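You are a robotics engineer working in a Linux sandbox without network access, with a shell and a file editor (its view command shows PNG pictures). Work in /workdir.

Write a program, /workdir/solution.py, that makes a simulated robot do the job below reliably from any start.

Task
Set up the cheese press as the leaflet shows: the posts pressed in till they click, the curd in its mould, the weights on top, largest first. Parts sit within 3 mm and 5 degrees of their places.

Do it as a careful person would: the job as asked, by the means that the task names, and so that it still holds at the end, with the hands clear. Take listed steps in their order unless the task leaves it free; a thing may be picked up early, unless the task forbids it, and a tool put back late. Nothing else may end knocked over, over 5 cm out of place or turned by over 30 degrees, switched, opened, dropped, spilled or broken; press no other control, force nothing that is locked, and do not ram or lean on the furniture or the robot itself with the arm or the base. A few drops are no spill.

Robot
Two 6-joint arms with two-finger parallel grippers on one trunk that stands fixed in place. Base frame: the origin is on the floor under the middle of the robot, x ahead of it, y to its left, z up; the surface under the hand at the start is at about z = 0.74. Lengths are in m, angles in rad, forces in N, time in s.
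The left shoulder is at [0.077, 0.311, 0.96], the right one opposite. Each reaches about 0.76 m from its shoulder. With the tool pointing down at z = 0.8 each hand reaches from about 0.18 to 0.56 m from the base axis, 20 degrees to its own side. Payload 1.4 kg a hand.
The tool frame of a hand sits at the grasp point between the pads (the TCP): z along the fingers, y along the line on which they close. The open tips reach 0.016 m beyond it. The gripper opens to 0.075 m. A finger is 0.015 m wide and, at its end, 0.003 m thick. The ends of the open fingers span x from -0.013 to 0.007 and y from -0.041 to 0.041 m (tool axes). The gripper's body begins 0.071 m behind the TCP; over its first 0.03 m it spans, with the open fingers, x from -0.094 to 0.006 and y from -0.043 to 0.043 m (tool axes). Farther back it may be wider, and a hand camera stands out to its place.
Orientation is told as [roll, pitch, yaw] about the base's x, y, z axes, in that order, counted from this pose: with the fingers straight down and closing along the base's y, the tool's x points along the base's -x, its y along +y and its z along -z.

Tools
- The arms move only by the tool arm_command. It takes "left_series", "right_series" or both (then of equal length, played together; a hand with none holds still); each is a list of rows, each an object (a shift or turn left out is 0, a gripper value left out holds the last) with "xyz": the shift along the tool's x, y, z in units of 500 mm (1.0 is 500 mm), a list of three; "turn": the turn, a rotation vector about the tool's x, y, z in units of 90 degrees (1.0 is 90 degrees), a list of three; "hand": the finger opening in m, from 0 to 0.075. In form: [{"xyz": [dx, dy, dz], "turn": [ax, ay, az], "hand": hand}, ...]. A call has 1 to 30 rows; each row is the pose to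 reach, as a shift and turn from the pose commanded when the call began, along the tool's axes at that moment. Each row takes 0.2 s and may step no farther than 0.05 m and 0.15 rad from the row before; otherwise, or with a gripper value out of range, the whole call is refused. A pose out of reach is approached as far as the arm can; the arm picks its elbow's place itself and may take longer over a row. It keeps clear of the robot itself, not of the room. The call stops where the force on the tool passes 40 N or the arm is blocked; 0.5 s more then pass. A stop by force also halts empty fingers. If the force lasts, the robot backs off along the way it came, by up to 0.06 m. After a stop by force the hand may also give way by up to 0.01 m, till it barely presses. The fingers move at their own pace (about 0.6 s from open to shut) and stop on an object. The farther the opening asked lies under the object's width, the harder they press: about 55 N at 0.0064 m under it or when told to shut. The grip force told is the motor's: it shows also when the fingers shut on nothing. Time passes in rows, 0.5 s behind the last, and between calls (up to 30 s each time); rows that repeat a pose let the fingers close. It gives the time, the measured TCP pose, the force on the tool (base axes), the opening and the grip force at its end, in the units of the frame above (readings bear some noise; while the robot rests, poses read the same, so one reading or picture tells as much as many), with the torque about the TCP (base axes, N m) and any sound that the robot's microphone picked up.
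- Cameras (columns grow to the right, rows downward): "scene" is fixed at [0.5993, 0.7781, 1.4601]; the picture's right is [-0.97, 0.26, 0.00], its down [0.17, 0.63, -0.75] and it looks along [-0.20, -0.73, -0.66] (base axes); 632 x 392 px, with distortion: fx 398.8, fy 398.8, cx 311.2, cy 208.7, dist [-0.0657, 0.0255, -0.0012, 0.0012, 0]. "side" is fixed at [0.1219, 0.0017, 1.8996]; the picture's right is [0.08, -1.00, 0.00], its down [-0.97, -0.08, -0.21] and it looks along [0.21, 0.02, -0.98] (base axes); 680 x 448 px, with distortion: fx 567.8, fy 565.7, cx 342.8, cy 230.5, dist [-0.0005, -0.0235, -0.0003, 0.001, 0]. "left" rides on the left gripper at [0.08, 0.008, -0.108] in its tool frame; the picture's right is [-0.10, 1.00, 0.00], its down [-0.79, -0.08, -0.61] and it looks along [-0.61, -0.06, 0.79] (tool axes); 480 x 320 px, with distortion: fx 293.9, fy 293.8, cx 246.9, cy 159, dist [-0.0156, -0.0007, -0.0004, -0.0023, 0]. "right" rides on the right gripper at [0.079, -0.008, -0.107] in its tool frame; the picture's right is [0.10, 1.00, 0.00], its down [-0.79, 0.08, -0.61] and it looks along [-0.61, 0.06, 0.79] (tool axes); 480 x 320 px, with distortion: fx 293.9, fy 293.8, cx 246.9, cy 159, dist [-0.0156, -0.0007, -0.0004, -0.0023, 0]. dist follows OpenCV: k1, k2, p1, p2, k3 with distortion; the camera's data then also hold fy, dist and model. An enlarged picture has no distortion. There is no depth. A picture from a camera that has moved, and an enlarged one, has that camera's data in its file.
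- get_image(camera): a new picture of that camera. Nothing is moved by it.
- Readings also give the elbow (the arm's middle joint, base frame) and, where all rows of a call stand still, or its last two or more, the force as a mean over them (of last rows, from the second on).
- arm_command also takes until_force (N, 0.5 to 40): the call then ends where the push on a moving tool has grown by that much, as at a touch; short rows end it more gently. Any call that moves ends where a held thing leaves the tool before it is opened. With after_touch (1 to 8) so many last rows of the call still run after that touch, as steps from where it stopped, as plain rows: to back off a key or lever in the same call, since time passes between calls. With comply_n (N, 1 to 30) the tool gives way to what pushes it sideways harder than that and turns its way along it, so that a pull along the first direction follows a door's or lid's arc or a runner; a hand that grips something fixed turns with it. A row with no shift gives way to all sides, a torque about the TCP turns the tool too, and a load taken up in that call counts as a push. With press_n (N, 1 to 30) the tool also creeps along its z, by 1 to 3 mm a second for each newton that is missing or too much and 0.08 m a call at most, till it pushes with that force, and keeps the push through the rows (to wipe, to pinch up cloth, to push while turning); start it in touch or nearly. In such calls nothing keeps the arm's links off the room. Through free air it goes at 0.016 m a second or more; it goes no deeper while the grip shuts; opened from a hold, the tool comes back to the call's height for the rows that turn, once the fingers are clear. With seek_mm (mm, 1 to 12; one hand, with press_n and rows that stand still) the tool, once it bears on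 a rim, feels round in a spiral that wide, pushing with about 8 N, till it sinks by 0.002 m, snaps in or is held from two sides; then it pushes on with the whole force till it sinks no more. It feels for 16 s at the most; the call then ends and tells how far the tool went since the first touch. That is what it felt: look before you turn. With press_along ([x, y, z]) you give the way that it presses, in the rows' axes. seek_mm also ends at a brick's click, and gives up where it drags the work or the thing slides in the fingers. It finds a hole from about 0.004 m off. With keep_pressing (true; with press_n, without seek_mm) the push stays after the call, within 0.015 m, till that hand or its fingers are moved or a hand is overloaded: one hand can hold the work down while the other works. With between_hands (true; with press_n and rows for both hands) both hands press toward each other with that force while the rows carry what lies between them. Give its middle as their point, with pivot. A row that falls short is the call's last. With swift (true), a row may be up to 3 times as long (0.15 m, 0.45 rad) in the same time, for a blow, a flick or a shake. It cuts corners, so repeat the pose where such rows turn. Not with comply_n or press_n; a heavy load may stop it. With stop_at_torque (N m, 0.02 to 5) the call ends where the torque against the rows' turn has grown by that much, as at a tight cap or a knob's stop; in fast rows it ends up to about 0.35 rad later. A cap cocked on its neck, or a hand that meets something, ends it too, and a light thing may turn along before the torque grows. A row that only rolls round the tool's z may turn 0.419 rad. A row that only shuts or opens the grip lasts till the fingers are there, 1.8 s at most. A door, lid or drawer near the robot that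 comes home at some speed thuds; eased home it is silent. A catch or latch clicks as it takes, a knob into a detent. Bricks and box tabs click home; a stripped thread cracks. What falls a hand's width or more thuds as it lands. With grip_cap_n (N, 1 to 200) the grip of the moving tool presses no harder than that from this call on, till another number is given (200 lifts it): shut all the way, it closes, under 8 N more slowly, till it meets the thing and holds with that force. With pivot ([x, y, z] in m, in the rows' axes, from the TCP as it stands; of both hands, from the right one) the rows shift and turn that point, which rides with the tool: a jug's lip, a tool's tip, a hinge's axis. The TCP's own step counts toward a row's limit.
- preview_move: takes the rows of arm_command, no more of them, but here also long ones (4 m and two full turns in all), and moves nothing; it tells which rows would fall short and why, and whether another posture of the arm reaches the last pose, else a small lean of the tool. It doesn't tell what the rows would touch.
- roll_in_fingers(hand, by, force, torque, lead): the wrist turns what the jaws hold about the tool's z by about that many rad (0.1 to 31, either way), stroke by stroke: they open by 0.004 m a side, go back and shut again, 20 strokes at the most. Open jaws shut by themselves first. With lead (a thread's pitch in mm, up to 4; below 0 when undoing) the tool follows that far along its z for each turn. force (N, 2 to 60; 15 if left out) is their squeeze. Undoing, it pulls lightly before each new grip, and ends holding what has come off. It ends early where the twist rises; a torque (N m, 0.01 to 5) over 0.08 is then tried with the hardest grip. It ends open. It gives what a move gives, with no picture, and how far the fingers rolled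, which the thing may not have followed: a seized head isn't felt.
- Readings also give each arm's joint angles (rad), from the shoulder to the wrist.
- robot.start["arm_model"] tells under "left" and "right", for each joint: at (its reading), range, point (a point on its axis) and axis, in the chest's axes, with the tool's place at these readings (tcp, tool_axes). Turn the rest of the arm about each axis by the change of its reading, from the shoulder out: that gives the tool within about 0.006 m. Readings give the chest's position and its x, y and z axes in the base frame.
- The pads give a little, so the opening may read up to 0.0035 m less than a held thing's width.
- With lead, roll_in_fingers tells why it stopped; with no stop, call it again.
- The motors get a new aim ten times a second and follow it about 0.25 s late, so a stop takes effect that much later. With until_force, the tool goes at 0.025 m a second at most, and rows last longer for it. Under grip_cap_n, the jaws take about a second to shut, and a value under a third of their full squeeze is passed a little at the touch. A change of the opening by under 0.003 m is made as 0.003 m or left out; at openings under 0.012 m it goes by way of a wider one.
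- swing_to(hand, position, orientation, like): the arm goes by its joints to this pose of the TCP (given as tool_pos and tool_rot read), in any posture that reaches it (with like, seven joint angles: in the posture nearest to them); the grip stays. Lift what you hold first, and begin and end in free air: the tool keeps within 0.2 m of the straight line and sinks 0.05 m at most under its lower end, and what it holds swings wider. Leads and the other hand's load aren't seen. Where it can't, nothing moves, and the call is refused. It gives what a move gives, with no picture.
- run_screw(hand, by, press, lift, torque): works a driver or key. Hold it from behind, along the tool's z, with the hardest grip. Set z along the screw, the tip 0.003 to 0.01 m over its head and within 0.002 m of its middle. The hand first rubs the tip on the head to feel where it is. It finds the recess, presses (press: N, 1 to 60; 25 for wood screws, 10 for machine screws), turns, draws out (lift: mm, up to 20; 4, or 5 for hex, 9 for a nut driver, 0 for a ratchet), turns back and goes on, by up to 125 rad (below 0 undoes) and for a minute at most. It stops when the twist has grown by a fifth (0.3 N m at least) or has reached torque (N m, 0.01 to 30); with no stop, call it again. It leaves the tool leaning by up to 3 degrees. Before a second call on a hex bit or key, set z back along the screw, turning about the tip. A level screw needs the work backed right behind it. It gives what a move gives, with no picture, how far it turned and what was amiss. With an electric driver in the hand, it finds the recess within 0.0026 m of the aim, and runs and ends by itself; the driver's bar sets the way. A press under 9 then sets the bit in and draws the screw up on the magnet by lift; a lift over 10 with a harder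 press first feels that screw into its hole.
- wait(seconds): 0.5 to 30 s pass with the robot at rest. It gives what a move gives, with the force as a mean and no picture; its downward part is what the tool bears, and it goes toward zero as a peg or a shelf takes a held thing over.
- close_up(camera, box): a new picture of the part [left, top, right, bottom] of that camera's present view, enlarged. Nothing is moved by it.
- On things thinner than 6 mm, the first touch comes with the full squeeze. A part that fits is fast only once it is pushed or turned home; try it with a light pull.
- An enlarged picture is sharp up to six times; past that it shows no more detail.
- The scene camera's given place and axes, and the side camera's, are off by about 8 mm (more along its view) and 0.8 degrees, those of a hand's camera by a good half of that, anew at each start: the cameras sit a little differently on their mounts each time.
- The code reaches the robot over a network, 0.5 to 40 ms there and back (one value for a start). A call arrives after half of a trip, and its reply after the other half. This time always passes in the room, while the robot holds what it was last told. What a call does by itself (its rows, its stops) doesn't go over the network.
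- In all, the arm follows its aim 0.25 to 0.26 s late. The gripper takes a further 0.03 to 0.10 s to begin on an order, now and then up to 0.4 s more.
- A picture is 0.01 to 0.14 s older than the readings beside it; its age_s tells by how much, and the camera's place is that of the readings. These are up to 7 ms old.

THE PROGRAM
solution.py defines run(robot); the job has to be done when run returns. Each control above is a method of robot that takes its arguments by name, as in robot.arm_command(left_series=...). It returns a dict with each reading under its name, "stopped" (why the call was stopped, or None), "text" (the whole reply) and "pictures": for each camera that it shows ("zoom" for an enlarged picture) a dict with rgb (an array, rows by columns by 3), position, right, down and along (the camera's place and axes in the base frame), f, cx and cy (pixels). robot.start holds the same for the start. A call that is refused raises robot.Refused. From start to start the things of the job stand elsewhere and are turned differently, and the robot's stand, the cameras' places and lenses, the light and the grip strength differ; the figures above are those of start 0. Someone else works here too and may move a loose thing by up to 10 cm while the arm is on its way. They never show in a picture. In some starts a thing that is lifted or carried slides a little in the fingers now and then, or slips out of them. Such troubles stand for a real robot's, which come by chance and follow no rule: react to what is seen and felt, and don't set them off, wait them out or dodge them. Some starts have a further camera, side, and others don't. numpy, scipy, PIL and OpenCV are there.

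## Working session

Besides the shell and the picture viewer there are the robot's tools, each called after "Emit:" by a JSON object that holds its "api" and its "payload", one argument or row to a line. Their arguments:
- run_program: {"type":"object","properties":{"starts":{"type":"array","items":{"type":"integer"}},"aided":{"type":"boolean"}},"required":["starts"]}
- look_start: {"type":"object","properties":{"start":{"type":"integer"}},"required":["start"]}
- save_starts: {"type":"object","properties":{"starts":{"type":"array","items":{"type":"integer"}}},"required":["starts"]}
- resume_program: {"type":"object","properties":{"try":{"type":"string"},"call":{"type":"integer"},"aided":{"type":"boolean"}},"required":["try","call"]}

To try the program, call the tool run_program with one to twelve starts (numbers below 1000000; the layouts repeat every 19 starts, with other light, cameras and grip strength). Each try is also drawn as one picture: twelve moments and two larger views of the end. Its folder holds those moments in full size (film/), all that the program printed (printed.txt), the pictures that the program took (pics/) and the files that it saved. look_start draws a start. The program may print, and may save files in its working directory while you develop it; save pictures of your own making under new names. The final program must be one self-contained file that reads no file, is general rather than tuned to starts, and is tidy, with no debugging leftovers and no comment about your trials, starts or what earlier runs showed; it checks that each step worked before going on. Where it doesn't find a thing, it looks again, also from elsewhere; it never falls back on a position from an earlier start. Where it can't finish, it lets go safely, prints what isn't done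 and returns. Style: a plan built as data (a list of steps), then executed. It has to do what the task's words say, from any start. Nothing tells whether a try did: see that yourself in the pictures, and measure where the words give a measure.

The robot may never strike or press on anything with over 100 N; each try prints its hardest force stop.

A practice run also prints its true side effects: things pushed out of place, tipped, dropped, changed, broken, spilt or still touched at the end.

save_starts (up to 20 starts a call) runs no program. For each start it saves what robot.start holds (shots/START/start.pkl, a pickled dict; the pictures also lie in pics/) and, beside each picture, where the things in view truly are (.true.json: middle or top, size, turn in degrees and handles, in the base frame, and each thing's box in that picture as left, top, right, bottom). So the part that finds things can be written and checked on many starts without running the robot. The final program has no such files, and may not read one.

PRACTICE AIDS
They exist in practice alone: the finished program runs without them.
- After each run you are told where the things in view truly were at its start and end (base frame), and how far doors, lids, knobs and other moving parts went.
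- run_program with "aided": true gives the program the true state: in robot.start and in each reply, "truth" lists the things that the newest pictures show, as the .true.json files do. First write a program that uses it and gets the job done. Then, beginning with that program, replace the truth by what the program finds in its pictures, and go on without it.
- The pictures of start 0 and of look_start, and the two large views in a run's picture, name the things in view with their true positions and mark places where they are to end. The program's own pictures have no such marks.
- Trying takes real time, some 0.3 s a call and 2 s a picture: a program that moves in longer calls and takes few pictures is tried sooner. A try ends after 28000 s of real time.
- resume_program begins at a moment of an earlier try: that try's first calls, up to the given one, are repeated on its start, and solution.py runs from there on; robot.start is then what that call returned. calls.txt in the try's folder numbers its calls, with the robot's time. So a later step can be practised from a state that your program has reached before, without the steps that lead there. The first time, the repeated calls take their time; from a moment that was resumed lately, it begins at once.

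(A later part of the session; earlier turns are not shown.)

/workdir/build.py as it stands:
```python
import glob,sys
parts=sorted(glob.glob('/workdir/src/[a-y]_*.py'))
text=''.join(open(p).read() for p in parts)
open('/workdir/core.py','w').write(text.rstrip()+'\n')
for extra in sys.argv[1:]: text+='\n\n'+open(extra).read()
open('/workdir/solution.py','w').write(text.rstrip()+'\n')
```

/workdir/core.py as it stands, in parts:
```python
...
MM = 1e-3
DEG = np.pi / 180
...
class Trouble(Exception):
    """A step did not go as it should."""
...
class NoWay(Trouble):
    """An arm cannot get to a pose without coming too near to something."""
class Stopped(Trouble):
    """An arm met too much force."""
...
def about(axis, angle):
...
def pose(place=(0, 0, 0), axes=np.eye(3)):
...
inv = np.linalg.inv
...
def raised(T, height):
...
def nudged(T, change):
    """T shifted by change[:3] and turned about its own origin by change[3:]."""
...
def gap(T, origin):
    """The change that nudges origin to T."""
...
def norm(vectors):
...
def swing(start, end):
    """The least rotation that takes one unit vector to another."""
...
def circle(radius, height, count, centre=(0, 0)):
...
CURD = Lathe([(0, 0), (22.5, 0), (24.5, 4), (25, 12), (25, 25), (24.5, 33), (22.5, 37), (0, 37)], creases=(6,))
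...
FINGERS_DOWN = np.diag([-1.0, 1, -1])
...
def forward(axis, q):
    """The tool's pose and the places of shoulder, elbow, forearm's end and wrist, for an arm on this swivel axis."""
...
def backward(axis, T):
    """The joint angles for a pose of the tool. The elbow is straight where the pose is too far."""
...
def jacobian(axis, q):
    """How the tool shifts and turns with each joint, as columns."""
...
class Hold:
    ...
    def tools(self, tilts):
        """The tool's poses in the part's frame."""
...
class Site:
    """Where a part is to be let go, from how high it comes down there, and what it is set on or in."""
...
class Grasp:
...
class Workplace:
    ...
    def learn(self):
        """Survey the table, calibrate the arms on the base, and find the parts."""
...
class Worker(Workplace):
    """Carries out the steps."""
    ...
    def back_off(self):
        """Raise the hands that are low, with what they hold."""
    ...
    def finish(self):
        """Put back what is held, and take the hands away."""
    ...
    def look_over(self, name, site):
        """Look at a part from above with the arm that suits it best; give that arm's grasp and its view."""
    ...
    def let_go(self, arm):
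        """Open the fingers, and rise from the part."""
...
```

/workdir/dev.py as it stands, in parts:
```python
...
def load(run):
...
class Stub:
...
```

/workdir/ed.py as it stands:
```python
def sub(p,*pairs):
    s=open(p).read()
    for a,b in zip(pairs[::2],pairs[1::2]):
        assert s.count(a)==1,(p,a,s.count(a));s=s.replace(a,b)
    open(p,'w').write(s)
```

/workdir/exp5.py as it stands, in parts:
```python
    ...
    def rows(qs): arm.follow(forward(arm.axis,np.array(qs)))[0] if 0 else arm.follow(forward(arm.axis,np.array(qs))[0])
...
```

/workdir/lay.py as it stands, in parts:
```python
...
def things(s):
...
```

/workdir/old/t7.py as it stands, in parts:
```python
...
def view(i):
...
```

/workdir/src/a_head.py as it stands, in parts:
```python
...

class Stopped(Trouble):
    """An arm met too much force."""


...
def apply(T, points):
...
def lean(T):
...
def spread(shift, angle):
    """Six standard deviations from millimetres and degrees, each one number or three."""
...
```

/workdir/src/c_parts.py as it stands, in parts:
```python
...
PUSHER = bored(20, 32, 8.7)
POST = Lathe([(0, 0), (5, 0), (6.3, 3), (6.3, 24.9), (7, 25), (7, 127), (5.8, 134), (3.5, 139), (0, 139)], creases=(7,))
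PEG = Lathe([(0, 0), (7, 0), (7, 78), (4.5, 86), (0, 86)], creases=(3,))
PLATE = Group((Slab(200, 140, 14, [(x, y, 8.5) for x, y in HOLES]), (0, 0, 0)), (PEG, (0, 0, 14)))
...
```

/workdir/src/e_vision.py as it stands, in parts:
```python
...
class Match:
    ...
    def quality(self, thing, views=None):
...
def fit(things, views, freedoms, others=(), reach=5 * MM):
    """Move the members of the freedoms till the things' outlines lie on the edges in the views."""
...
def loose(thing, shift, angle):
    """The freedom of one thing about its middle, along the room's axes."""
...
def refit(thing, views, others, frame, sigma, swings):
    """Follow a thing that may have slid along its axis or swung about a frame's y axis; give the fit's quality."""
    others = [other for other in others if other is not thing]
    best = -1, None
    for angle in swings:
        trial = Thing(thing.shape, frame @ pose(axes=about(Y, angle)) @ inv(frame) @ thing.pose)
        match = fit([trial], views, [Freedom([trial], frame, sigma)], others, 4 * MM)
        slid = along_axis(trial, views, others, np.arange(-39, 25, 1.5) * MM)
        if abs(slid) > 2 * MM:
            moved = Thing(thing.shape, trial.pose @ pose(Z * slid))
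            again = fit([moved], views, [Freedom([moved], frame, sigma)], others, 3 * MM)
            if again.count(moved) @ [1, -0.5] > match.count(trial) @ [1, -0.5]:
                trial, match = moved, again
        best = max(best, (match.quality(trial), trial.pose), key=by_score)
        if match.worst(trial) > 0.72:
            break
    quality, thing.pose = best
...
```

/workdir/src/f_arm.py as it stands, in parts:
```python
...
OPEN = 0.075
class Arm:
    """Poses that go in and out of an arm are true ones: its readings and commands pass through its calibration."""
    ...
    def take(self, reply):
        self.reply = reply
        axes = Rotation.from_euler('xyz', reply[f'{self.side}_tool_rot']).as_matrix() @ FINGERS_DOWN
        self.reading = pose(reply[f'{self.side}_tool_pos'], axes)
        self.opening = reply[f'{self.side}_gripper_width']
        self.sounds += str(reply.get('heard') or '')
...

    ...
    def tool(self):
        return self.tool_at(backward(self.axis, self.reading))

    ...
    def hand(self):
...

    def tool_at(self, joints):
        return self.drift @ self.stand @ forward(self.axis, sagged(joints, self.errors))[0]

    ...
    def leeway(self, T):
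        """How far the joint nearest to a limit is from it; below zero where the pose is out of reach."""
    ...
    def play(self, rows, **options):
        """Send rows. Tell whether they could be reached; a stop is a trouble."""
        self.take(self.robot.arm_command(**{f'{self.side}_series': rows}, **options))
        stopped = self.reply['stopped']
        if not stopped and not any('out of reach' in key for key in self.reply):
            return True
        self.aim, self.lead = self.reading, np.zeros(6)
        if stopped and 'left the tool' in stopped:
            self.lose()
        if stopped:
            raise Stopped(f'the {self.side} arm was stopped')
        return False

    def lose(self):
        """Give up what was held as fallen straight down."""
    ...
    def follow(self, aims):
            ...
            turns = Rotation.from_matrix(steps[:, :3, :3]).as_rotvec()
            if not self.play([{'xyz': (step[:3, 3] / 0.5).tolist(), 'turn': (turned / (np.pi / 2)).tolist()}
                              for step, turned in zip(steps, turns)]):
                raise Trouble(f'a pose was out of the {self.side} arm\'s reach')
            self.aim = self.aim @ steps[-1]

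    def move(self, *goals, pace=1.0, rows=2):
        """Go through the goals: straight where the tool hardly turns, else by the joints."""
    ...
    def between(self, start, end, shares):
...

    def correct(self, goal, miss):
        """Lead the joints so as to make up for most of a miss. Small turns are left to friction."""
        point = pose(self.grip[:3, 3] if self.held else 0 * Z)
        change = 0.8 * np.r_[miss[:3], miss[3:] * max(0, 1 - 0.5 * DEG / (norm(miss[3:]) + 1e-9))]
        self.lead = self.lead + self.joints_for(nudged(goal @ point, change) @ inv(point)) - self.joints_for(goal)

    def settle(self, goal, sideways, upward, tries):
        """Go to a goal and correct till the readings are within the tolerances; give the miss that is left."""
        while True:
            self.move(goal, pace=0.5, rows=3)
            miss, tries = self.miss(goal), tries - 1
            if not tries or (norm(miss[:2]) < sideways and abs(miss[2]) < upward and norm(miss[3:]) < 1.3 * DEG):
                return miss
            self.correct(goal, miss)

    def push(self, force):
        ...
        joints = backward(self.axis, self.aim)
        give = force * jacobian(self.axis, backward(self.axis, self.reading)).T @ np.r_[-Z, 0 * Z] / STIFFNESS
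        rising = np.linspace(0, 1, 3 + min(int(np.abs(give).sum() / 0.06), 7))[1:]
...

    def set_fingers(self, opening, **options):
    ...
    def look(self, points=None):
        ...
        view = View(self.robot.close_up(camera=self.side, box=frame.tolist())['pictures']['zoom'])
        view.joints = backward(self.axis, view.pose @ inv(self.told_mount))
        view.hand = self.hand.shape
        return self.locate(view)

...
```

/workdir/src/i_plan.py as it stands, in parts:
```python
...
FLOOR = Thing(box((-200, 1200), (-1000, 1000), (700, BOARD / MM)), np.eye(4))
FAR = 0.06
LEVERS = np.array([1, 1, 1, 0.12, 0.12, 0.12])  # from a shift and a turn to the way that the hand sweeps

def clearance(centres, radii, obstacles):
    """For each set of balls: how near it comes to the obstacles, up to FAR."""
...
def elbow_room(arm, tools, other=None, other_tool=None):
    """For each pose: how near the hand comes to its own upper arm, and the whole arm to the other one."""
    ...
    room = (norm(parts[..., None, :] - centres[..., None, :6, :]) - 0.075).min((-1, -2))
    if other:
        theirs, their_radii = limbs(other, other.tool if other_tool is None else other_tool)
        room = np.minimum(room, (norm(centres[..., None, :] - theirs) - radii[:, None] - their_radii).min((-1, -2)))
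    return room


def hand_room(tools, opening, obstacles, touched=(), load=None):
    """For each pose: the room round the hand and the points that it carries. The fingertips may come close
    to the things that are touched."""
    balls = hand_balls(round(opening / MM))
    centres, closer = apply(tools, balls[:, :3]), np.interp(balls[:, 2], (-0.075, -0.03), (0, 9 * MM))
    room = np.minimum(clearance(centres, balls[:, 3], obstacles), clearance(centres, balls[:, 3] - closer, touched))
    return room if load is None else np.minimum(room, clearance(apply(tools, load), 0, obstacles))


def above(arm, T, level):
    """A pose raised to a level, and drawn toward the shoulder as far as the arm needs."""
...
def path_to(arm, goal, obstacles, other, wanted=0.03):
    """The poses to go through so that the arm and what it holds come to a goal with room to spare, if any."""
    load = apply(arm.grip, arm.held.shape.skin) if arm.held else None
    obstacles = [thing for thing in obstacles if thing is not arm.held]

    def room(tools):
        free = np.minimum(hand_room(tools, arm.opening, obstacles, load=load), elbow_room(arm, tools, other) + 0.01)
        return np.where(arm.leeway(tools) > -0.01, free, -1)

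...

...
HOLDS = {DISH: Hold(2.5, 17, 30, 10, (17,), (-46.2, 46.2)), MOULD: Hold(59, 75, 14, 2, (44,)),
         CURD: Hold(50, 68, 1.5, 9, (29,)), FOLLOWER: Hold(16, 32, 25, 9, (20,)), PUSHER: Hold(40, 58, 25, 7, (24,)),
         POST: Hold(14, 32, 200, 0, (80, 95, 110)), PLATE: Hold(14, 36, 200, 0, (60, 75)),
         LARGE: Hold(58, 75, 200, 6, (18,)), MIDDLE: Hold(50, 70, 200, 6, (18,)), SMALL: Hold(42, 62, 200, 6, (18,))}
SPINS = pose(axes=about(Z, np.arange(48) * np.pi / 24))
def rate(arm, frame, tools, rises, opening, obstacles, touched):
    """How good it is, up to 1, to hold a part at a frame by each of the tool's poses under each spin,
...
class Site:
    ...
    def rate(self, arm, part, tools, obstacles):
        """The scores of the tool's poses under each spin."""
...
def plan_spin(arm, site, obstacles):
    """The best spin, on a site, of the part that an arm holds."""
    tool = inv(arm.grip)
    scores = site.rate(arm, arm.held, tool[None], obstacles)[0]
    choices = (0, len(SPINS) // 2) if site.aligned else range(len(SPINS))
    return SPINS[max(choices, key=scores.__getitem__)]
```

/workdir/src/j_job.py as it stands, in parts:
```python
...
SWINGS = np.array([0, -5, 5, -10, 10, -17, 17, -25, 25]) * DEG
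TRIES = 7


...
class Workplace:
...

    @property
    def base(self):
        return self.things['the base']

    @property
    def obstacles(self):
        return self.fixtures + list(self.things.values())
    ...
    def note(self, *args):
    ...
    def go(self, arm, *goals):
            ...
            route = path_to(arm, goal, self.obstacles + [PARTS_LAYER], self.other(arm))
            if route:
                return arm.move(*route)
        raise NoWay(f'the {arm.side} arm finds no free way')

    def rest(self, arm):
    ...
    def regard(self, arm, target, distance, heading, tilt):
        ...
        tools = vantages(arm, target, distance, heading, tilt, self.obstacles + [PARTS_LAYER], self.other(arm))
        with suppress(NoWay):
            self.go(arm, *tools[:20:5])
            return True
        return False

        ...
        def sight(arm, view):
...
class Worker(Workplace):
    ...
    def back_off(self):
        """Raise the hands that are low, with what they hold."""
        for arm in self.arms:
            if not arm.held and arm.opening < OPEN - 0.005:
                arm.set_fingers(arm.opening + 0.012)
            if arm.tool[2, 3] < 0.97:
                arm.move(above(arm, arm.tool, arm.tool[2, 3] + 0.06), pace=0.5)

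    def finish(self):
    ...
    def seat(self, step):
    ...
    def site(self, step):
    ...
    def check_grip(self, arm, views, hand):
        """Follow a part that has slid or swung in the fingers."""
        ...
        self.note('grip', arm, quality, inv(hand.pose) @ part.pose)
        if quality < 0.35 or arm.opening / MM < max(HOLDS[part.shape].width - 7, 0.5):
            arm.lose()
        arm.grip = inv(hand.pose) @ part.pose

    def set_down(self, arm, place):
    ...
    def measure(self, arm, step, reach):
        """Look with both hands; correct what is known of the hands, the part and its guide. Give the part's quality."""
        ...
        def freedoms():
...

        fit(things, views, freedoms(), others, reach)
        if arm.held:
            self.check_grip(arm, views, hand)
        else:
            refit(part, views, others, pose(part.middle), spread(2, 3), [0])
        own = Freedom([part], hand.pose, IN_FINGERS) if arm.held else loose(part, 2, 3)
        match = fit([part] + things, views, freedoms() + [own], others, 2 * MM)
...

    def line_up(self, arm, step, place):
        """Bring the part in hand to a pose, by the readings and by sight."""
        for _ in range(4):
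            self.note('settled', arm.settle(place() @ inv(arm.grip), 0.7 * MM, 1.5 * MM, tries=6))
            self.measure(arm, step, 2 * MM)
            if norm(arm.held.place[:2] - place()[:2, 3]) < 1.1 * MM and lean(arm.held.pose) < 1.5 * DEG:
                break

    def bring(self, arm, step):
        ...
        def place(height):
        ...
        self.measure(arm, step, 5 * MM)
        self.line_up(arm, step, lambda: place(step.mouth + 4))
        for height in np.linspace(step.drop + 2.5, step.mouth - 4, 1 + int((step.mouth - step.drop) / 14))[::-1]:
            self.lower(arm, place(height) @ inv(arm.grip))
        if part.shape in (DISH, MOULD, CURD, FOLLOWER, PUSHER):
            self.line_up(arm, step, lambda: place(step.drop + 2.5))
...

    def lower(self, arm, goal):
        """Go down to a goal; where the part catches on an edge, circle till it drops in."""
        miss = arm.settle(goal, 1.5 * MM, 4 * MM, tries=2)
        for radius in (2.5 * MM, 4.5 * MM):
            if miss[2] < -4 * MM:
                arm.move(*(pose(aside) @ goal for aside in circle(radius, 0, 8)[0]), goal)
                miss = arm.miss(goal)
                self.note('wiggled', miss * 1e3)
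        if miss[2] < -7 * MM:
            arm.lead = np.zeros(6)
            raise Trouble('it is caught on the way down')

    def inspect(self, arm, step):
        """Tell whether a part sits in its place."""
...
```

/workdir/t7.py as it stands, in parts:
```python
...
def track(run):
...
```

View /workdir/v/a.png

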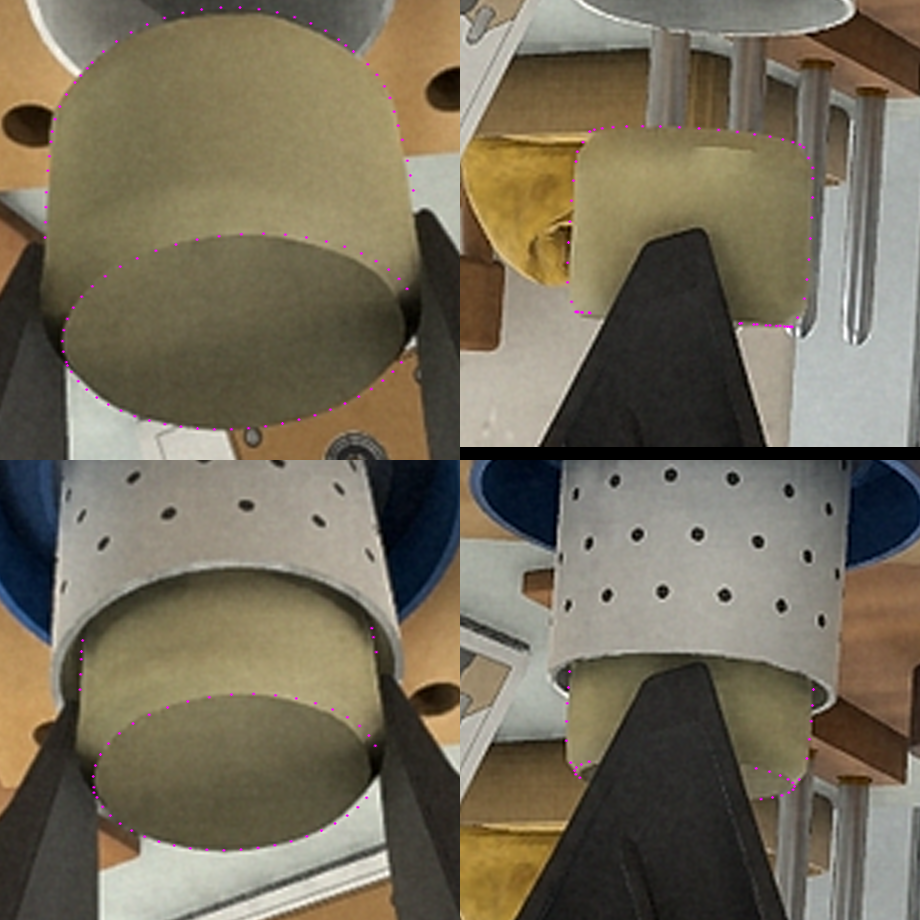

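```bash
cd /workdir && mkdir -p old/src_017 && cp src/*.py old/src_017/ && python - <<'E'
from ed import sub
sub('src/f_arm.py',
"""        axes = Rotation.from_euler('xyz', reply[f'{self.side}_tool_rot']).as_matrix() @ FINGERS_DOWN
        self.reading = pose(reply[f'{self.side}_tool_pos'], axes)
""","""        swivel, shoulder, _, elbow, wrist, yaw, roll = reply[f'{self.side}_joint angles']
        mirror = self.outward
        self.joints = np.array([-mirror * swivel, shoulder, elbow, wrist, mirror * (yaw - np.pi / 2), mirror * roll])
        self.reading = forward(self.axis, self.joints)[0]
""",
"return self.tool_at(backward(self.axis, self.reading))","return self.tool_at(self.joints)",
"""        \"\"\"Send rows. Tell whether they could be reached; a stop is a trouble.\"\"\"
""","""        \"\"\"Send rows; it is a trouble if they are stopped or fall short.\"\"\"
""",
"""            return True
        self.aim, self.lead = self.reading, np.zeros(6)
        if stopped and 'left the tool' in stopped:
            self.lose()
        if stopped:
            raise Stopped(f'the {self.side} arm was stopped')
        return False
""","""            return
        self.aim, self.lead = self.reading, np.zeros(6)
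        if not stopped:
            raise NoWay(f'the {self.side} arm fell short')
        if 'left the tool' in stopped:
            self.lose()
        raise Stopped(f'the {self.side} arm was stopped')
""",
"""            if not self.play([{'xyz': (step[:3, 3] / 0.5).tolist(), 'turn': (turned / (np.pi / 2)).tolist()}
                              for step, turned in zip(steps, turns)]):
                raise Trouble(f'a pose was out of the {self.side} arm\\'s reach')
""","""            self.play([{'xyz': (step[:3, 3] / 0.5).tolist(), 'turn': (turned / (np.pi / 2)).tolist()}
                       for step, turned in zip(steps, turns)])
""",
"""        while True:
            self.move(goal, pace=0.5, rows=3)
            miss, tries = self.miss(goal), tries - 1
            if not tries or (norm(miss[:2]) < sideways and abs(miss[2]) < upward and norm(miss[3:]) < 1.3 * DEG):
                return miss
            self.correct(goal, miss)
""","""        if self.leeway(goal) < -0.01:
            raise NoWay(f'the {self.side} arm does not reach')
        lags = []
        while True:
            self.move(goal, pace=0.5, rows=3)
            miss = self.miss(goal)
            lags.append(gap(self.aim, self.reading)[:3])
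            if norm(lags[-1] - lags[0]) > 12 * MM:
                self.lead = np.zeros(6)
                raise Stopped(f'the {self.side} hand is held back')
            if len(lags) == tries or (norm(miss[:2]) < sideways and abs(miss[2]) < upward and norm(miss[3:]) < askew):
                return miss
            self.correct(goal, miss, askew / 3)

    def descend(self, goals):
        \"\"\"Go down through goals that lie a few millimetres apart; tell whether the hand kept up with them.\"\"\"
        lead, lags = self.lead, []
        for goal in goals:
            self.move(goal, pace=0.5, rows=3)
            miss = self.miss(goal)
            lags.append(-miss[2])
            if lags[-1] > min(lags[-2:]) + 3.5 * MM or lags[-1] > lags[0] + 7 * MM:
                self.lead = lead
                return False
            self.correct(goal, miss * [1, 1, 0, 1, 1, 1], 0.5 * DEG)
        return True
""",
"def settle(self, goal, sideways, upward, tries):","def settle(self, goal, sideways, upward, tries, askew=1.3 * DEG):",
"""    def correct(self, goal, miss):
        \"\"\"Lead the joints so as to make up for most of a miss. Small turns are left to friction.\"\"\"""",
"""    def correct(self, goal, miss, spared):
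        \"\"\"Lead the joints so as to make up for most of a miss. A small turn is spared and left to friction.\"\"\"""",
"max(0, 1 - 0.5 * DEG / (norm","max(0, 1 - spared / (norm",
"jacobian(self.axis, backward(self.axis, self.reading)).T","jacobian(self.axis, self.joints).T",
"""        view.joints = backward(self.axis, view.pose @ inv(self.told_mount))
        view.hand = self.hand.shape
""","""        view.joints, view.hand = self.joints, self.hand.shape
""")
sub('src/i_plan.py',
"""    \"\"\"For each pose: how near the hand comes to its own upper arm, and the whole arm to the other one.\"\"\"""",
"""    \"\"\"For each pose: how near the hand comes to its own upper arm, and the arm to the mast and the other arm.\"\"\"""",
"""    if other:
        theirs""","""    room = np.minimum(room, (norm(centres[..., :2] - MAST) - radii - 0.05).min(-1))
    if other:
        theirs""",
"FAR = 0.06\n","MAST = (-0.075, 0)\nFAR = 0.06\n")
E
OMP_NUM_THREADS=1 python build.py && OMP_NUM_THREADS=1 python - <<'E'
from t7 import *
# how near did the failing poses come by the model
for run,c,s in (('77',79,'right'),('85',79,'right'),('90',63,'left'),('93',263,'right'),('93',267,'right')):
    d=pickle.load(open(f'runs/017_start{run}/log.pkl','rb'));A={k:Arm(Stub(d['start']),k) for k in('left','right')}
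    for a in A.values(): a.take(d['calls'][c-1][2])
    o=[o for o in track(f'runs/017_start{run}') if o['i']==c][0];a=A[s];b=A['left' if s=='right' else 'right']
    T=forward(a.axis,o['qs'])[0];print(run,(elbow_room(a,T,b)*1e3).round())
# growth of the lag within runs of short moves
D=pickle.load(open('moves.pkl','rb'));g=[];first=None;prev=None
for o in D:
    if '79' in o['run']: continue
    lag=forward(o['axis'],o['qs'][-1])[0][:3,3]-forward(o['axis'],o['q'])[0][:3,3]
    if prev and prev['i']==o['i']-1 and len(o['qs'])==4 and np.abs(o['qs'][-1]-o['qs'][0]).max()>1e-4 and abs(o['F'][2])<3: g.append(norm(lag-first))
    else: first=lag
    prev=o
print(len(g),np.percentile(g,[50,90,99,99.8,100])*1e3)
E
```

```text
77 [109. 110. 113. 114. 113. 114.  86.  57.  29.   5. -10. -17. -17. -16. -16. -15.]
85 [142. 143. 143. 139. 133. 116.  85.  55.  26.   0. -16. -24. -23. -23. -23.]
90 [190. 190. 183. 180. 183. 173. 145. 114.  84.  55.  27.   4. -11. -18. -18. -19. -19. -19.]
93 [41. 40. 40. 38. 35. 33. 31. 31. 30. 24. 17. 15. 19. 21. 20.]
93 [41. 40. 40. 40. 40. 40. 38. 37. 37. 38. 33. 18. 10.  5.  6. 12. 18. 21. 20. 18. 18.]
1006 [ 1.8  4.8  8.9 13.1 14.3]
```

```bash
cd /workdir && python - <<'E'
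from ed import sub
sub('src/i_plan.py',
"""        room = np.minimum(room, (norm(centres[..., None, :] - theirs) - radii[:, None] - their_radii).min((-1, -2)))
""","""        between = norm(centres[..., None, :] - theirs) - radii[:, None] - their_radii
        room = np.minimum(room, between.min((-1, -2)) - 0.012)
""",
"""    \"\"\"The best spin, on a site, of the part that an arm holds.\"\"\"
    tool = inv(arm.grip)
    scores = site.rate(arm, arm.held, tool[None], obstacles)[0]
""","""    \"\"\"The best spin, on a site, of the part that an arm holds. Being in reach counts most.\"\"\"
    tool = inv(arm.grip)
    scores = site.rate(arm, arm.held, tool[None], obstacles)[0] + 10 * (arm.leeway(site.pose @ SPINS @ tool) > 0.03)
""")
sub('src/e_vision.py',"np.arange(-39, 25, 1.5) * MM","np.arange(-39, 7, 1.5) * MM")
sub('src/c_parts.py',"(5.8, 134), (3.5, 139), (0, 139)], creases=(7,))","(5.8, 134), (3.5, 139), (0, 139)],\n             creases=(4, 7))")
sub('src/j_job.py',
"""            if route:
                return arm.move(*route)
""","""            with suppress(NoWay):
                if route:
                    return arm.move(*route)
""",
"""        \"\"\"Raise the hands that are low, with what they hold.\"\"\"
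        for arm in self.arms:
            if not arm.held and arm.opening < OPEN - 0.005:
                arm.set_fingers(arm.opening + 0.012)
            if arm.tool[2, 3] < 0.97:
                arm.move(above(arm, arm.tool, arm.tool[2, 3] + 0.06), pace=0.5)
""","""        \"\"\"Raise the hands that are low, with what they hold, and take them to their rests.\"\"\"
        for arm in self.arms:
            if not arm.held and arm.opening < OPEN - 0.005:
                arm.set_fingers(arm.opening + 0.012)
            if hand_room(arm.tool[None], arm.opening, self.obstacles, load=arm.load)[0] < 0.03:
                with suppress(NoWay):
                    arm.move(above(arm, arm.tool, arm.tool[2, 3] + 0.06), pace=0.5)
        for arm in sorted(self.arms, key=lambda arm: bool(arm.held)) * 2:
            with suppress(NoWay):
                self.rest(arm)
""",
"""        if quality < 0.35 or arm.opening / MM < max(HOLDS[part.shape].width - 7, 0.5):
            arm.lose()
        arm.grip = inv(hand.pose) @ part.pose
""","""        width = HOLDS[part.shape].width
        if arm.opening / MM < max(width - 7, 0.5) or (quality < 0.35 and width < 7):
            arm.lose()
        if quality < 0.35:
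            part.pose = arm.tool @ arm.grip
            raise Trouble('it is not seen in the fingers')
        arm.grip = inv(hand.pose) @ part.pose
""",
"""        fit(things, views, freedoms(), others, reach)
        if arm.held:
            self.check_grip(arm, views, hand)
        else:
            refit(part, views, others, pose(part.middle), spread(2, 3), [0])
""","""        if fit(things, views, freedoms(), others, reach).quality(self.base) < 0.55:
            raise Astray('the base is not where it was')
        if arm.held:
            self.check_grip(arm, views, hand)
        else:
            fit([part], views, [loose(part, 2, 3)], others, 4 * MM)
""",
"""    def line_up(self, arm, step, place):
        \"\"\"Bring the part in hand to a pose, by the readings and by sight.\"\"\"
        for _ in range(4):
            self.note('settled', arm.settle(place() @ inv(arm.grip), 0.7 * MM, 1.5 * MM, tries=6))
            self.measure(arm, step, 2 * MM)
            if norm(arm.held.place[:2] - place()[:2, 3]) < 1.1 * MM and lean(arm.held.pose) < 1.5 * DEG:
                break
""","""    def line_up(self, arm, step, place, askew=1.3 * DEG):
        \"\"\"Bring the part in hand to a pose, by the readings and by sight.\"\"\"
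        for _ in range(4):
            self.note('settled', arm.settle(place() @ inv(arm.grip), 0.7 * MM, 1.5 * MM, tries=7, askew=askew))
            self.measure(arm, step, 2 * MM)
            if norm(arm.held.place[:2] - place()[:2, 3]) < MM and lean(arm.held.pose) < 1.15 * askew:
                break
""",
"""        self.line_up(arm, step, lambda: place(step.mouth + 4))
        for height in np.linspace(step.drop + 2.5, step.mouth - 4, 1 + int((step.mouth - step.drop) / 14))[::-1]:
            self.lower(arm, place(height) @ inv(arm.grip))
""","""        heights = np.linspace(step.mouth - 1, step.drop + 2.5, 2 + int((step.mouth - step.drop - 3.5) / 7))
        for _ in range(DIPS):
            self.line_up(arm, step, lambda: place(step.mouth + 3.5))
            if arm.descend([place(height) @ inv(arm.grip) for height in heights]):
                break
            self.note('caught', (part.place - self.seat(step)[:3, 3]) * 1e3, np.array(arm.reply[arm.side + '_force']))
        else:
            raise Trouble('it is caught on the way down')
""",
"""    def lower(self, arm, goal):
        \"\"\"Go down to a goal; where the part catches on an edge, circle till it drops in.\"\"\"
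        miss = arm.settle(goal, 1.5 * MM, 4 * MM, tries=2)
        for radius in (2.5 * MM, 4.5 * MM):
            if miss[2] < -4 * MM:
                arm.move(*(pose(aside) @ goal for aside in circle(radius, 0, 8)[0]), goal)
                miss = arm.miss(goal)
                self.note('wiggled', miss * 1e3)
        if miss[2] < -7 * MM:
            arm.lead = np.zeros(6)
            raise Trouble('it is caught on the way down')

""","",
"TRIES = 7\n","TRIES = 7  # for a step\nDIPS = 6   # of a part into its guide's mouth, in one try\n")
sub('src/a_head.py','''class Stopped(Trouble):''','''class Astray(Trouble):
    """The base has been moved."""


class Stopped(Trouble):''')
sub('src/f_arm.py',"""    def tool_at(self, joints):""","""    @property
    def load(self):
        \"\"\"Points on what is held, in the tool's frame.\"\"\"
        return apply(self.grip, self.held.shape.skin) if self.held else None

    def tool_at(self, joints):""")
sub('src/i_plan.py',"""    load = apply(arm.grip, arm.held.shape.skin) if arm.held else None
    obstacles = [thing for thing in obstacles if thing is not arm.held]

    def room(tools):
        free = np.minimum(hand_room(tools, arm.opening, obstacles, load=load), elbow_room(arm, tools, other) + 0.01)
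""","""    def room(tools):
        free = np.minimum(load_room(arm, tools, obstacles), elbow_room(arm, tools, other) + 0.01)
""",
"""def hand_room(tools, opening, obstacles, touched=(), load=None):
    \"\"\"For each pose: the room round the hand and the points that it carries. The fingertips may come close
    to the things that are touched.\"\"\"""","""def hand_room(tools, opening, obstacles, touched=()):
    \"\"\"For each pose: the room round the hand. The fingertips may come close to the things that are touched.\"\"\"""",
"""    room = np.minimum(clearance(centres, balls[:, 3], obstacles), clearance(centres, balls[:, 3] - closer, touched))
    return room if load is None else np.minimum(room, clearance(apply(tools, load), 0, obstacles))
""","""    return np.minimum(clearance(centres, balls[:, 3], obstacles), clearance(centres, balls[:, 3] - closer, touched))


def load_room(arm, tools, obstacles):
    \"\"\"For each pose: the room round an arm's hand as it is now, and round what it holds.\"\"\"
    obstacles = [thing for thing in obstacles if thing is not arm.held]
    room = hand_room(tools, arm.opening, obstacles)
    if arm.held:
        room = np.minimum(room, clearance(apply(tools @ arm.grip, arm.held.shape.skin), 0, obstacles))
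    return room
""")
sub('src/f_arm.py',"""    @property
    def load(self):
        \"\"\"Points on what is held, in the tool's frame.\"\"\"
        return apply(self.grip, self.held.shape.skin) if self.held else None

""","")
sub('src/j_job.py',"hand_room(arm.tool[None], arm.opening, self.obstacles, load=arm.load)[0]","load_room(arm, arm.tool[None], self.obstacles)[0]")
E
cat fake.py | head -60
```

```text
# offline smoke test: a robot with perfect joints and black pictures, true things put in by hand
from tplan import *
import core
core.print=lambda *a:None
class Fake:
    class Refused(Exception): pass
    def __init__(s,start):
        s.start=start;s.state=dict(start);s.state['stopped']=None;s.calls=[];s.T={};s.rows=0
        for k in('left','right'): s.T[k]=pose(start[k+'_tool_pos'],Rotation.from_euler('xyz',start[k+'_tool_rot']).as_matrix()@FINGERS_DOWN)
        s.M={k:inv(s.T[k])@View(start['pictures'][k]).pose for k in s.T}
    def arm_command(s,**kw):
        s.calls.append(kw)
        for k in s.T:
            T0=s.T[k]
            for r in kw.get(k+'_series',[]):
                T=T0@pose(np.array(r.get('xyz',[0,0,0]))*.5,turn(np.array(r.get('turn',[0.,0,0]))*np.pi/2));g=gap(T,s.T[k]);s.rows+=1
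                assert norm(g[:3])<=0.05 and norm(g[3:])<=0.15,g
                s.T[k]=T
                if 'hand' in r: s.state[k+'_gripper_width']=r['hand'] or s.width
            s.state[k+'_tool_pos']=s.T[k][:3,3];s.state[k+'_tool_rot']=Rotation.from_matrix(s.T[k][:3,:3]@FINGERS_DOWN).as_euler('xyz')
        return dict(s.state)
    def close_up(s,camera,box):
        s.calls.append(box);C=s.T[camera]@s.M[camera];z=480/(box[2]-box[0])
        return {'pictures':{'zoom':dict(rgb=np.zeros((320,480,3),np.uint8),f=294*z,cx=(247-box[0])*z,cy=(159-box[1])*z,position=C[:3,3],right=C[:3,0],down=C[:3,1],along=C[:3,2])}}
def one(s):
    r=Fake(pickle.load(open(f'shots/{s}/start.pkl','rb')));P=Worker(r);W=world(s);t=time.time();o=[]
    for a in P.arms: a.move(a.station(*REST))
    P.things={'the '+{'large':'large weight','middle':'middle weight','small':'small weight'}.get(k,k) if 'post' not in k else f'post {int(k[4])+1}':v for k,v in W.items()}
    far=max(W['rack'].place[0],W['base'].place[0])/MM+45
    P.fixtures.append(Thing(Convex([(x,y,z) for y in(-300,300) for x,z in((far,740),(far+135,1010),(far+400,1010),(far+400,740))]),np.eye(4)))
    P.middles={a:np.array([.4,.28*a.outward,.75]) for a in P.arms}
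    P.spot=lambda *a:True;P.check_grip=lambda *a:None;P.measure=lambda *a:1
    def note(k,*a):
        if k=='pushed': P.arms[0].sounds='snap'
        if k=='grasp' and a[0].score<0.6: o.append(f'{step.part} g{a[0].score:.1f}')
        if k=='closed' and type(step) is Put and a[0].side!=('left' if step.part[4:8] not in('plat','larg','midd','smal') else 'right'): o.append(f'{step.part} by {a[0].side}')
        if k in('trouble','staged'): o.append(f'{step.part} {k} {a[0] if a else ""}')
    P.note=note
    holes=sorted(HOLES,key=lambda h:-norm(apply(W['base'].pose,np.r_[h,0]*MM)-P.arms[0].axis))
    for step in leaflet_steps(holes):
        r.width=HOLDS[P.things[step.part].shape].width*MM
        try: P.do(step)
        except Trouble as e: o.append(f'FAIL {e}');break
    return f'{s} {list(dict.fromkeys(o))} calls {len(r.calls)} t {time.time()-t:.0f}'
if __name__=='__main__':
    with mp.Pool(2) as P:
        for l in P.imap(one,eval(sys.argv[1])): print(l,flush=True)
```

```bash
cd /workdir && cat > exp6.py <<'E'
def _run(robot):
    import pickle
    w=Worker(robot);w.learn();rng=np.random.default_rng(1);out=[];part=w.things['the curd'];arm=w.arms[0]
    grasp,view=w.look_over('the curd',Site(raised(part.pose,0.034),0.03,[]))
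    part=w.things['the curd'];spin=np.arctan2(*(grasp.tool[1::-1,1]))-np.pi/2
    plain=arm.set_fingers
    def truth(): return [t for t in arm.reply['truth'] if 'curd' in t['name']][0]
    for k in range(30):
        mode=k%5
        def fingers(opening,**o):
            if opening>0: return plain(opening,**o)
            if mode==0: plain(0,grip_cap_n=1.5)
            if mode==1: plain(0.054);plain(0,grip_cap_n=1.5)
            if mode==2: plain(0.047,grip_cap_n=1.5)
            if mode==3: plain(0.054);plain(0.047,grip_cap_n=2.5)
            if mode==4: plain(0,grip_cap_n=1)
        arm.set_fingers=fingers
        tilt=(0,20)[(k//15)%2];tool=pose(axes=about(Z,spin))@HOLDS[CURD].tools([tilt*DEG])[0]
        try:
            w.grasp(Grasp(1,arm,tool),part)
        except Trouble as e:
            print(k,e);w.back_off();continue
        F=arm.reply['left_finger_force'],arm.opening;rest=arm.tool;t0=truth()
        up=raised(rest,0.034);y=up[:3,1];f=np.cross(y,Z)
        lean_=[(0,0),(0,0),(0,0),(2,0),(-2,0),(0,1.5),(0,-1.5)][k%7]
        goal=nudged(up,np.r_[0,0,0,(lean_[0]*y+lean_[1]*f)*DEG])
        arm.settle(goal,1.5*MM,1.5*MM,tries=7,askew=0.4*DEG)
        t1=truth();g=gap(arm.tool,rest)[3:]/DEG;F2=arm.reply['left_finger_force']
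        rel=(0.062,0.053)[k%2]
        arm.held=None;plain(rel);t2=truth();plain(0.066);arm.lead=np.zeros(6);arm.move(raised(arm.tool,0.02))
        kick=(np.array(t2['centre'])-t1['centre'])*1e3
        out.append(dict(k=k,mode=mode,F=F,F2=F2,tilt=tilt,pitch=g@y,roll=g@f,true=(t0['tilt'],t1['tilt'],t2['tilt']),kick=(kick@f,kick@y,kick[2]),rel=rel))
        part.pose=pose(part.place+(np.array(t2['centre'])-t0['centre']),np.eye(3)@swing(part.pose[:3,2],Z)@part.pose[:3,:3])
        pickle.dump(out,open('out.pkl','wb'))
    if robot.start['truth'][0]['centre'][1]>0.05:
        HOLDS[CURD].force=30;arm.set_fingers=plain;w.grasp(Grasp(1,arm,tool),part);print('hard grip',arm.reply['left_finger_force']);w.let_go(arm)
    w.finish()
E
python build.py devlog.py exp6.py; python - <<'E'
import pickle
for s in (82,83,87,91,93,94):
    d=pickle.load(open(f'/workdir/runs/017_start{s}/log.pkl','rb'));T=d['start']['truth'];print(s,T[0]['name'],T[0]['centre'],[(t['centre'],t['tilt']) for t in T if 'curd' in t['name']])
E
```

```text
82 cheese press base [0.525, 0.01, 0.757] [([0.53, 0.422, 0.764], 15)]
83 cheese press base [0.425, 0.01, 0.757] [([0.517, 0.457, 0.758], 0)]
87 cheese press base [0.456, 0.015, 0.757] [([0.553, 0.458, 0.758], 0)]
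91 cheese press base [0.433, 0.111, 0.757] [([0.565, 0.557, 0.758], 0)]
93 cheese press base [0.369, -0.095, 0.757] [([0.463, 0.36, 0.758], 0)]
94 cheese press base [0.465, 0.008, 0.757] [([0.516, 0.45, 0.758], 0)]
```

Emit:
{"api": "run_program", "payload": {
  "starts": [91,93,94],
  "aided": true
}}

```text
start 91: the program ran to its end; ended at 222 s after 120 calls; force stops 0; side effects: none; picture: runs/020_start91/film.png
truly, at the start (base frame, m): cheese press base middle [0.433, 0.111, 0.757], turned 164.0 degrees; whey dish middle [0.326, 0.316, 0.76], turned 61.0 degrees; cheese mould middle [0.486, 0.347, 0.777], turned 64.0 degrees; round of curd middle [0.565, 0.557, 0.758], turned 176.0 degrees; follower middle [0.38, 0.455, 0.762], turned -90.0 degrees; pusher block middle [0.439, 0.457, 0.765], turned 2.0 degrees; pressing plate middle [0.518, -0.172, 0.799], turned -93.0 degrees; large press weight middle [0.381, -0.163, 0.762], turned -93.0 degrees; middle press weight middle [0.305, -0.27, 0.761], turned 39.0 degrees; small press weight middle [0.393, -0.088, 0.762], turned -5.0 degrees; press post middle [0.56, 0.47, 0.818], turned -90.0 degrees; press post middle [0.56, 0.41, 0.818], turned -90.0 degrees; press post middle [0.56, 0.35, 0.818], turned -90.0 degrees; press post middle [0.56, 0.29, 0.818], turned -90.0 degrees; right cheese board middle [0.456, -0.169, 0.744], turned -93.0 degrees; left cheese board middle [0.455, 0.38, 0.755], turned -90.0 degrees
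truly, at the end (base frame, m): cheese press base middle [0.433, 0.111, 0.757], turned 164.0 degrees; whey dish middle [0.326, 0.316, 0.76], turned 61.0 degrees; cheese mould middle [0.486, 0.347, 0.777], turned 64.0 degrees; round of curd middle [0.565, 0.557, 0.758], turned 176.0 degrees; follower middle [0.38, 0.455, 0.762], turned -90.0 degrees; pusher block middle [0.486, 0.402, 0.768], turned -72.0 degrees; pressing plate middle [0.518, -0.172, 0.799], turned -93.0 degrees; large press weight middle [0.381, -0.163, 0.762], turned -93.0 degrees; middle press weight middle [0.305, -0.27, 0.761], turned 39.0 degrees; small press weight middle [0.393, -0.088, 0.762], turned -5.0 degrees; press post middle [0.56, 0.47, 0.818], turned -90.0 degrees; press post middle [0.56, 0.41, 0.818], turned -90.0 degrees; press post middle [0.56, 0.35, 0.818], turned -90.0 degrees; press post middle [0.56, 0.29, 0.818], turned -90.0 degrees; left cheese board middle [0.455, 0.38, 0.755], turned -90.0 degrees; ironing basket middle [0.78, 0.587, 0.762], turned 0.0 degrees
0 the left arm does not reach
1 it is not where it was
2 the left arm does not reach
3 it is not where it was
4 the left arm does not reach
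5 it is not where it was
CRASH ^^^^^^^^^^^^^^^^^^^^^^^^^^^^^^^^^^^^^^^^^^^^^^^^^^^^^^^^^^^^^^^^^^
  File "solution.py", line 730, in play
    raise NoWay(f'the {self.side} arm fell short')
<run_path>.NoWay: the left arm fell short

calls 120 real 194 cpu 47

start 93: the program ran to its end; ended at 427 s after 245 calls; force stops 0; side effects: none; picture: runs/020_start93/film.png
truly, at the start (base frame, m): cheese press base middle [0.369, -0.095, 0.757], turned -21.0 degrees; whey dish middle [0.311, 0.12, 0.76], turned 41.0 degrees; cheese mould middle [0.437, 0.162, 0.777], turned -4.0 degrees; round of curd middle [0.463, 0.36, 0.758], turned 126.0 degrees; follower middle [0.382, 0.285, 0.762], turned 89.0 degrees; pusher block middle [0.254, 0.268, 0.762], turned 66.0 degrees; pressing plate middle [0.485, -0.401, 0.799], turned -180.0 degrees; large press weight middle [0.247, -0.366, 0.759], turned 155.0 degrees; middle press weight middle [0.283, -0.49, 0.759], turned 143.0 degrees; small press weight middle [0.336, -0.295, 0.762], turned -36.0 degrees; press post middle [0.51, 0.27, 0.818], turned -90.0 degrees; press post middle [0.51, 0.21, 0.818], turned -90.0 degrees; press post middle [0.51, 0.15, 0.818], turned -90.0 degrees; press post middle [0.51, 0.09, 0.818], turned -90.0 degrees; right cheese board middle [0.405, -0.352, 0.744], turned -91.0 degrees; left cheese board middle [0.405, 0.18, 0.755], turned -90.0 degrees
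truly, at the end (base frame, m): cheese press base middle [0.369, -0.095, 0.757], turned -21.0 degrees; whey dish middle [0.311, 0.12, 0.76], turned 41.0 degrees; cheese mould middle [0.437, 0.162, 0.777], turned -4.0 degrees; round of curd middle [0.464, 0.36, 0.758], turned 126.0 degrees; follower middle [0.382, 0.285, 0.762], turned 89.0 degrees; pusher block middle [0.254, 0.268, 0.762], turned 66.0 degrees; pressing plate middle [0.485, -0.401, 0.799], turned -180.0 degrees; large press weight middle [0.247, -0.366, 0.759], turned 155.0 degrees; middle press weight middle [0.283, -0.49, 0.759], turned 143.0 degrees; small press weight middle [0.336, -0.295, 0.762], turned -36.0 degrees; press post middle [0.51, 0.27, 0.818], turned -90.0 degrees; press post middle [0.51, 0.21, 0.818], turned -90.0 degrees; press post middle [0.51, 0.15, 0.818], turned -90.0 degrees; press post middle [0.51, 0.09, 0.818], turned -90.0 degrees; right cheese board middle [0.405, -0.352, 0.744], turned -91.0 degrees; left cheese board middle [0.405, 0.18, 0.755], turned -90.0 degrees
1 it is not where it was
2 it is not where it was
3 it is not where it was
4 it is not where it was
5 it is not where it was
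6 it is not where it was
7 it is not where it was
8 it is not where it was
9 it is not where it was
10 it is not where it was
11 it is not where it was
12 it is not where it was
13 it is not where it was
14 it is not where it was
15 it is not where it was
16 it is not where it was
17 it is not where it was
18 it is not where it was
19 it is not where it was
20 it is not where it was
21 it is not where it was
22 it is not where it was
23 it is not where it was
24 it is not where it was
25 it is not where it was
26 it is not where it was
27 it is not where it was
28 it is not where it was
29 it is not where it was
calls 245 real 309 cpu 50

start 94: the program ran to its end; ended at 182 s after 100 calls; force stops 0; side effects: none; picture: runs/020_start94/film.png
truly, at the start (base frame, m): cheese press base middle [0.465, 0.008, 0.757], turned -82.0 degrees; whey dish middle [0.375, 0.215, 0.76], turned -90.0 degrees; cheese mould middle [0.488, 0.198, 0.777], turned 83.0 degrees; round of curd middle [0.516, 0.45, 0.758], turned 71.0 degrees; follower middle [0.344, 0.344, 0.762], turned -122.0 degrees; pusher block middle [0.48, 0.285, 0.765], turned -90.0 degrees; pressing plate middle [0.584, -0.324, 0.799], turned 15.0 degrees; large press weight middle [0.305, -0.269, 0.76], turned -3.0 degrees; middle press weight middle [0.364, -0.375, 0.762], turned 121.0 degrees; small press weight middle [0.375, -0.167, 0.762], turned -87.0 degrees; press post middle [0.56, 0.37, 0.818], turned -90.0 degrees; press post middle [0.56, 0.31, 0.818], turned -90.0 degrees; press post middle [0.56, 0.25, 0.818], turned -90.0 degrees; press post middle [0.56, 0.19, 0.818], turned -90.0 degrees; right cheese board middle [0.455, -0.255, 0.744], turned -87.0 degrees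; left cheese board middle [0.455, 0.28, 0.755], turned -90.0 degrees
truly, at the end (base frame, m): cheese press base middle [0.465, 0.008, 0.757], turned -82.0 degrees; whey dish middle [0.375, 0.215, 0.76], turned -90.0 degrees; cheese mould middle [0.488, 0.198, 0.777], turned 83.0 degrees; round of curd middle [0.516, 0.45, 0.758], turned 71.0 degrees; follower middle [0.344, 0.344, 0.762], turned -122.0 degrees; pusher block middle [0.48, 0.285, 0.765], turned -90.0 degrees; pressing plate middle [0.584, -0.324, 0.799], turned 15.0 degrees; large press weight middle [0.305, -0.269, 0.76], turned -3.0 degrees; middle press weight middle [0.364, -0.375, 0.762], turned 121.0 degrees; small press weight middle [0.375, -0.167, 0.762], turned -87.0 degrees; press post middle [0.56, 0.37, 0.818], turned -90.0 degrees; press post middle [0.56, 0.31, 0.818], turned -90.0 degrees; press post middle [0.56, 0.25, 0.818], turned -90.0 degrees; press post middle [0.56, 0.19, 0.818], turned -90.0 degrees; left cheese board middle [0.455, 0.28, 0.755], turned -90.0 degrees; ironing basket middle [0.78, 0.487, 0.762], turned 0.0 degrees
0 it is not where it was
1 it is not where it was
2 it is not where it was
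CRASH ^^^^^^^^^^^^^^^^^^^^^^^^^^^^^^^^^^^^^^^^^^^^^^^^^^^^^^^^^^^^^^^^^^
  File "solution.py", line 730, in play
    raise NoWay(f'the {self.side} arm fell short')
<run_path>.NoWay: the left arm fell short

calls 100 real 170 cpu 47
```

```bash
cd /workdir && python - <<'E'
from ed import sub
sub('exp6.py',"tilt=(0,20)[(k//15)%2];tool=pose(axes=about(Z,spin))@HOLDS[CURD].tools([tilt*DEG])[0]","tool=grasp.tool;tilt=np.degrees(np.arcsin(tool[2,0]))",
"part.pose=pose(part.place+(np.array(t2['centre'])-t0['centre']),np.eye(3)@swing(part.pose[:3,2],Z)@part.pose[:3,:3])","part.pose=pose(w.origin[:3,3]+(np.array(t2['centre'])-t0['centre']),swing(w.origin[:3,2],Z)@w.origin[:3,:3])",
"print(k,e);w.back_off();continue","print(k,e);w.back_off();grasp,view=w.look_over('the curd',Site(raised(part.pose,0.034),0.03,[]));part=w.things['the curd'];continue",
"if robot.start['truth'][0]['centre'][1]>0.05:","if robot.start['truth'][0]['centre'][1]<-0.05:")
E
python build.py devlog.py exp6.py
```

```text
(no output)
```

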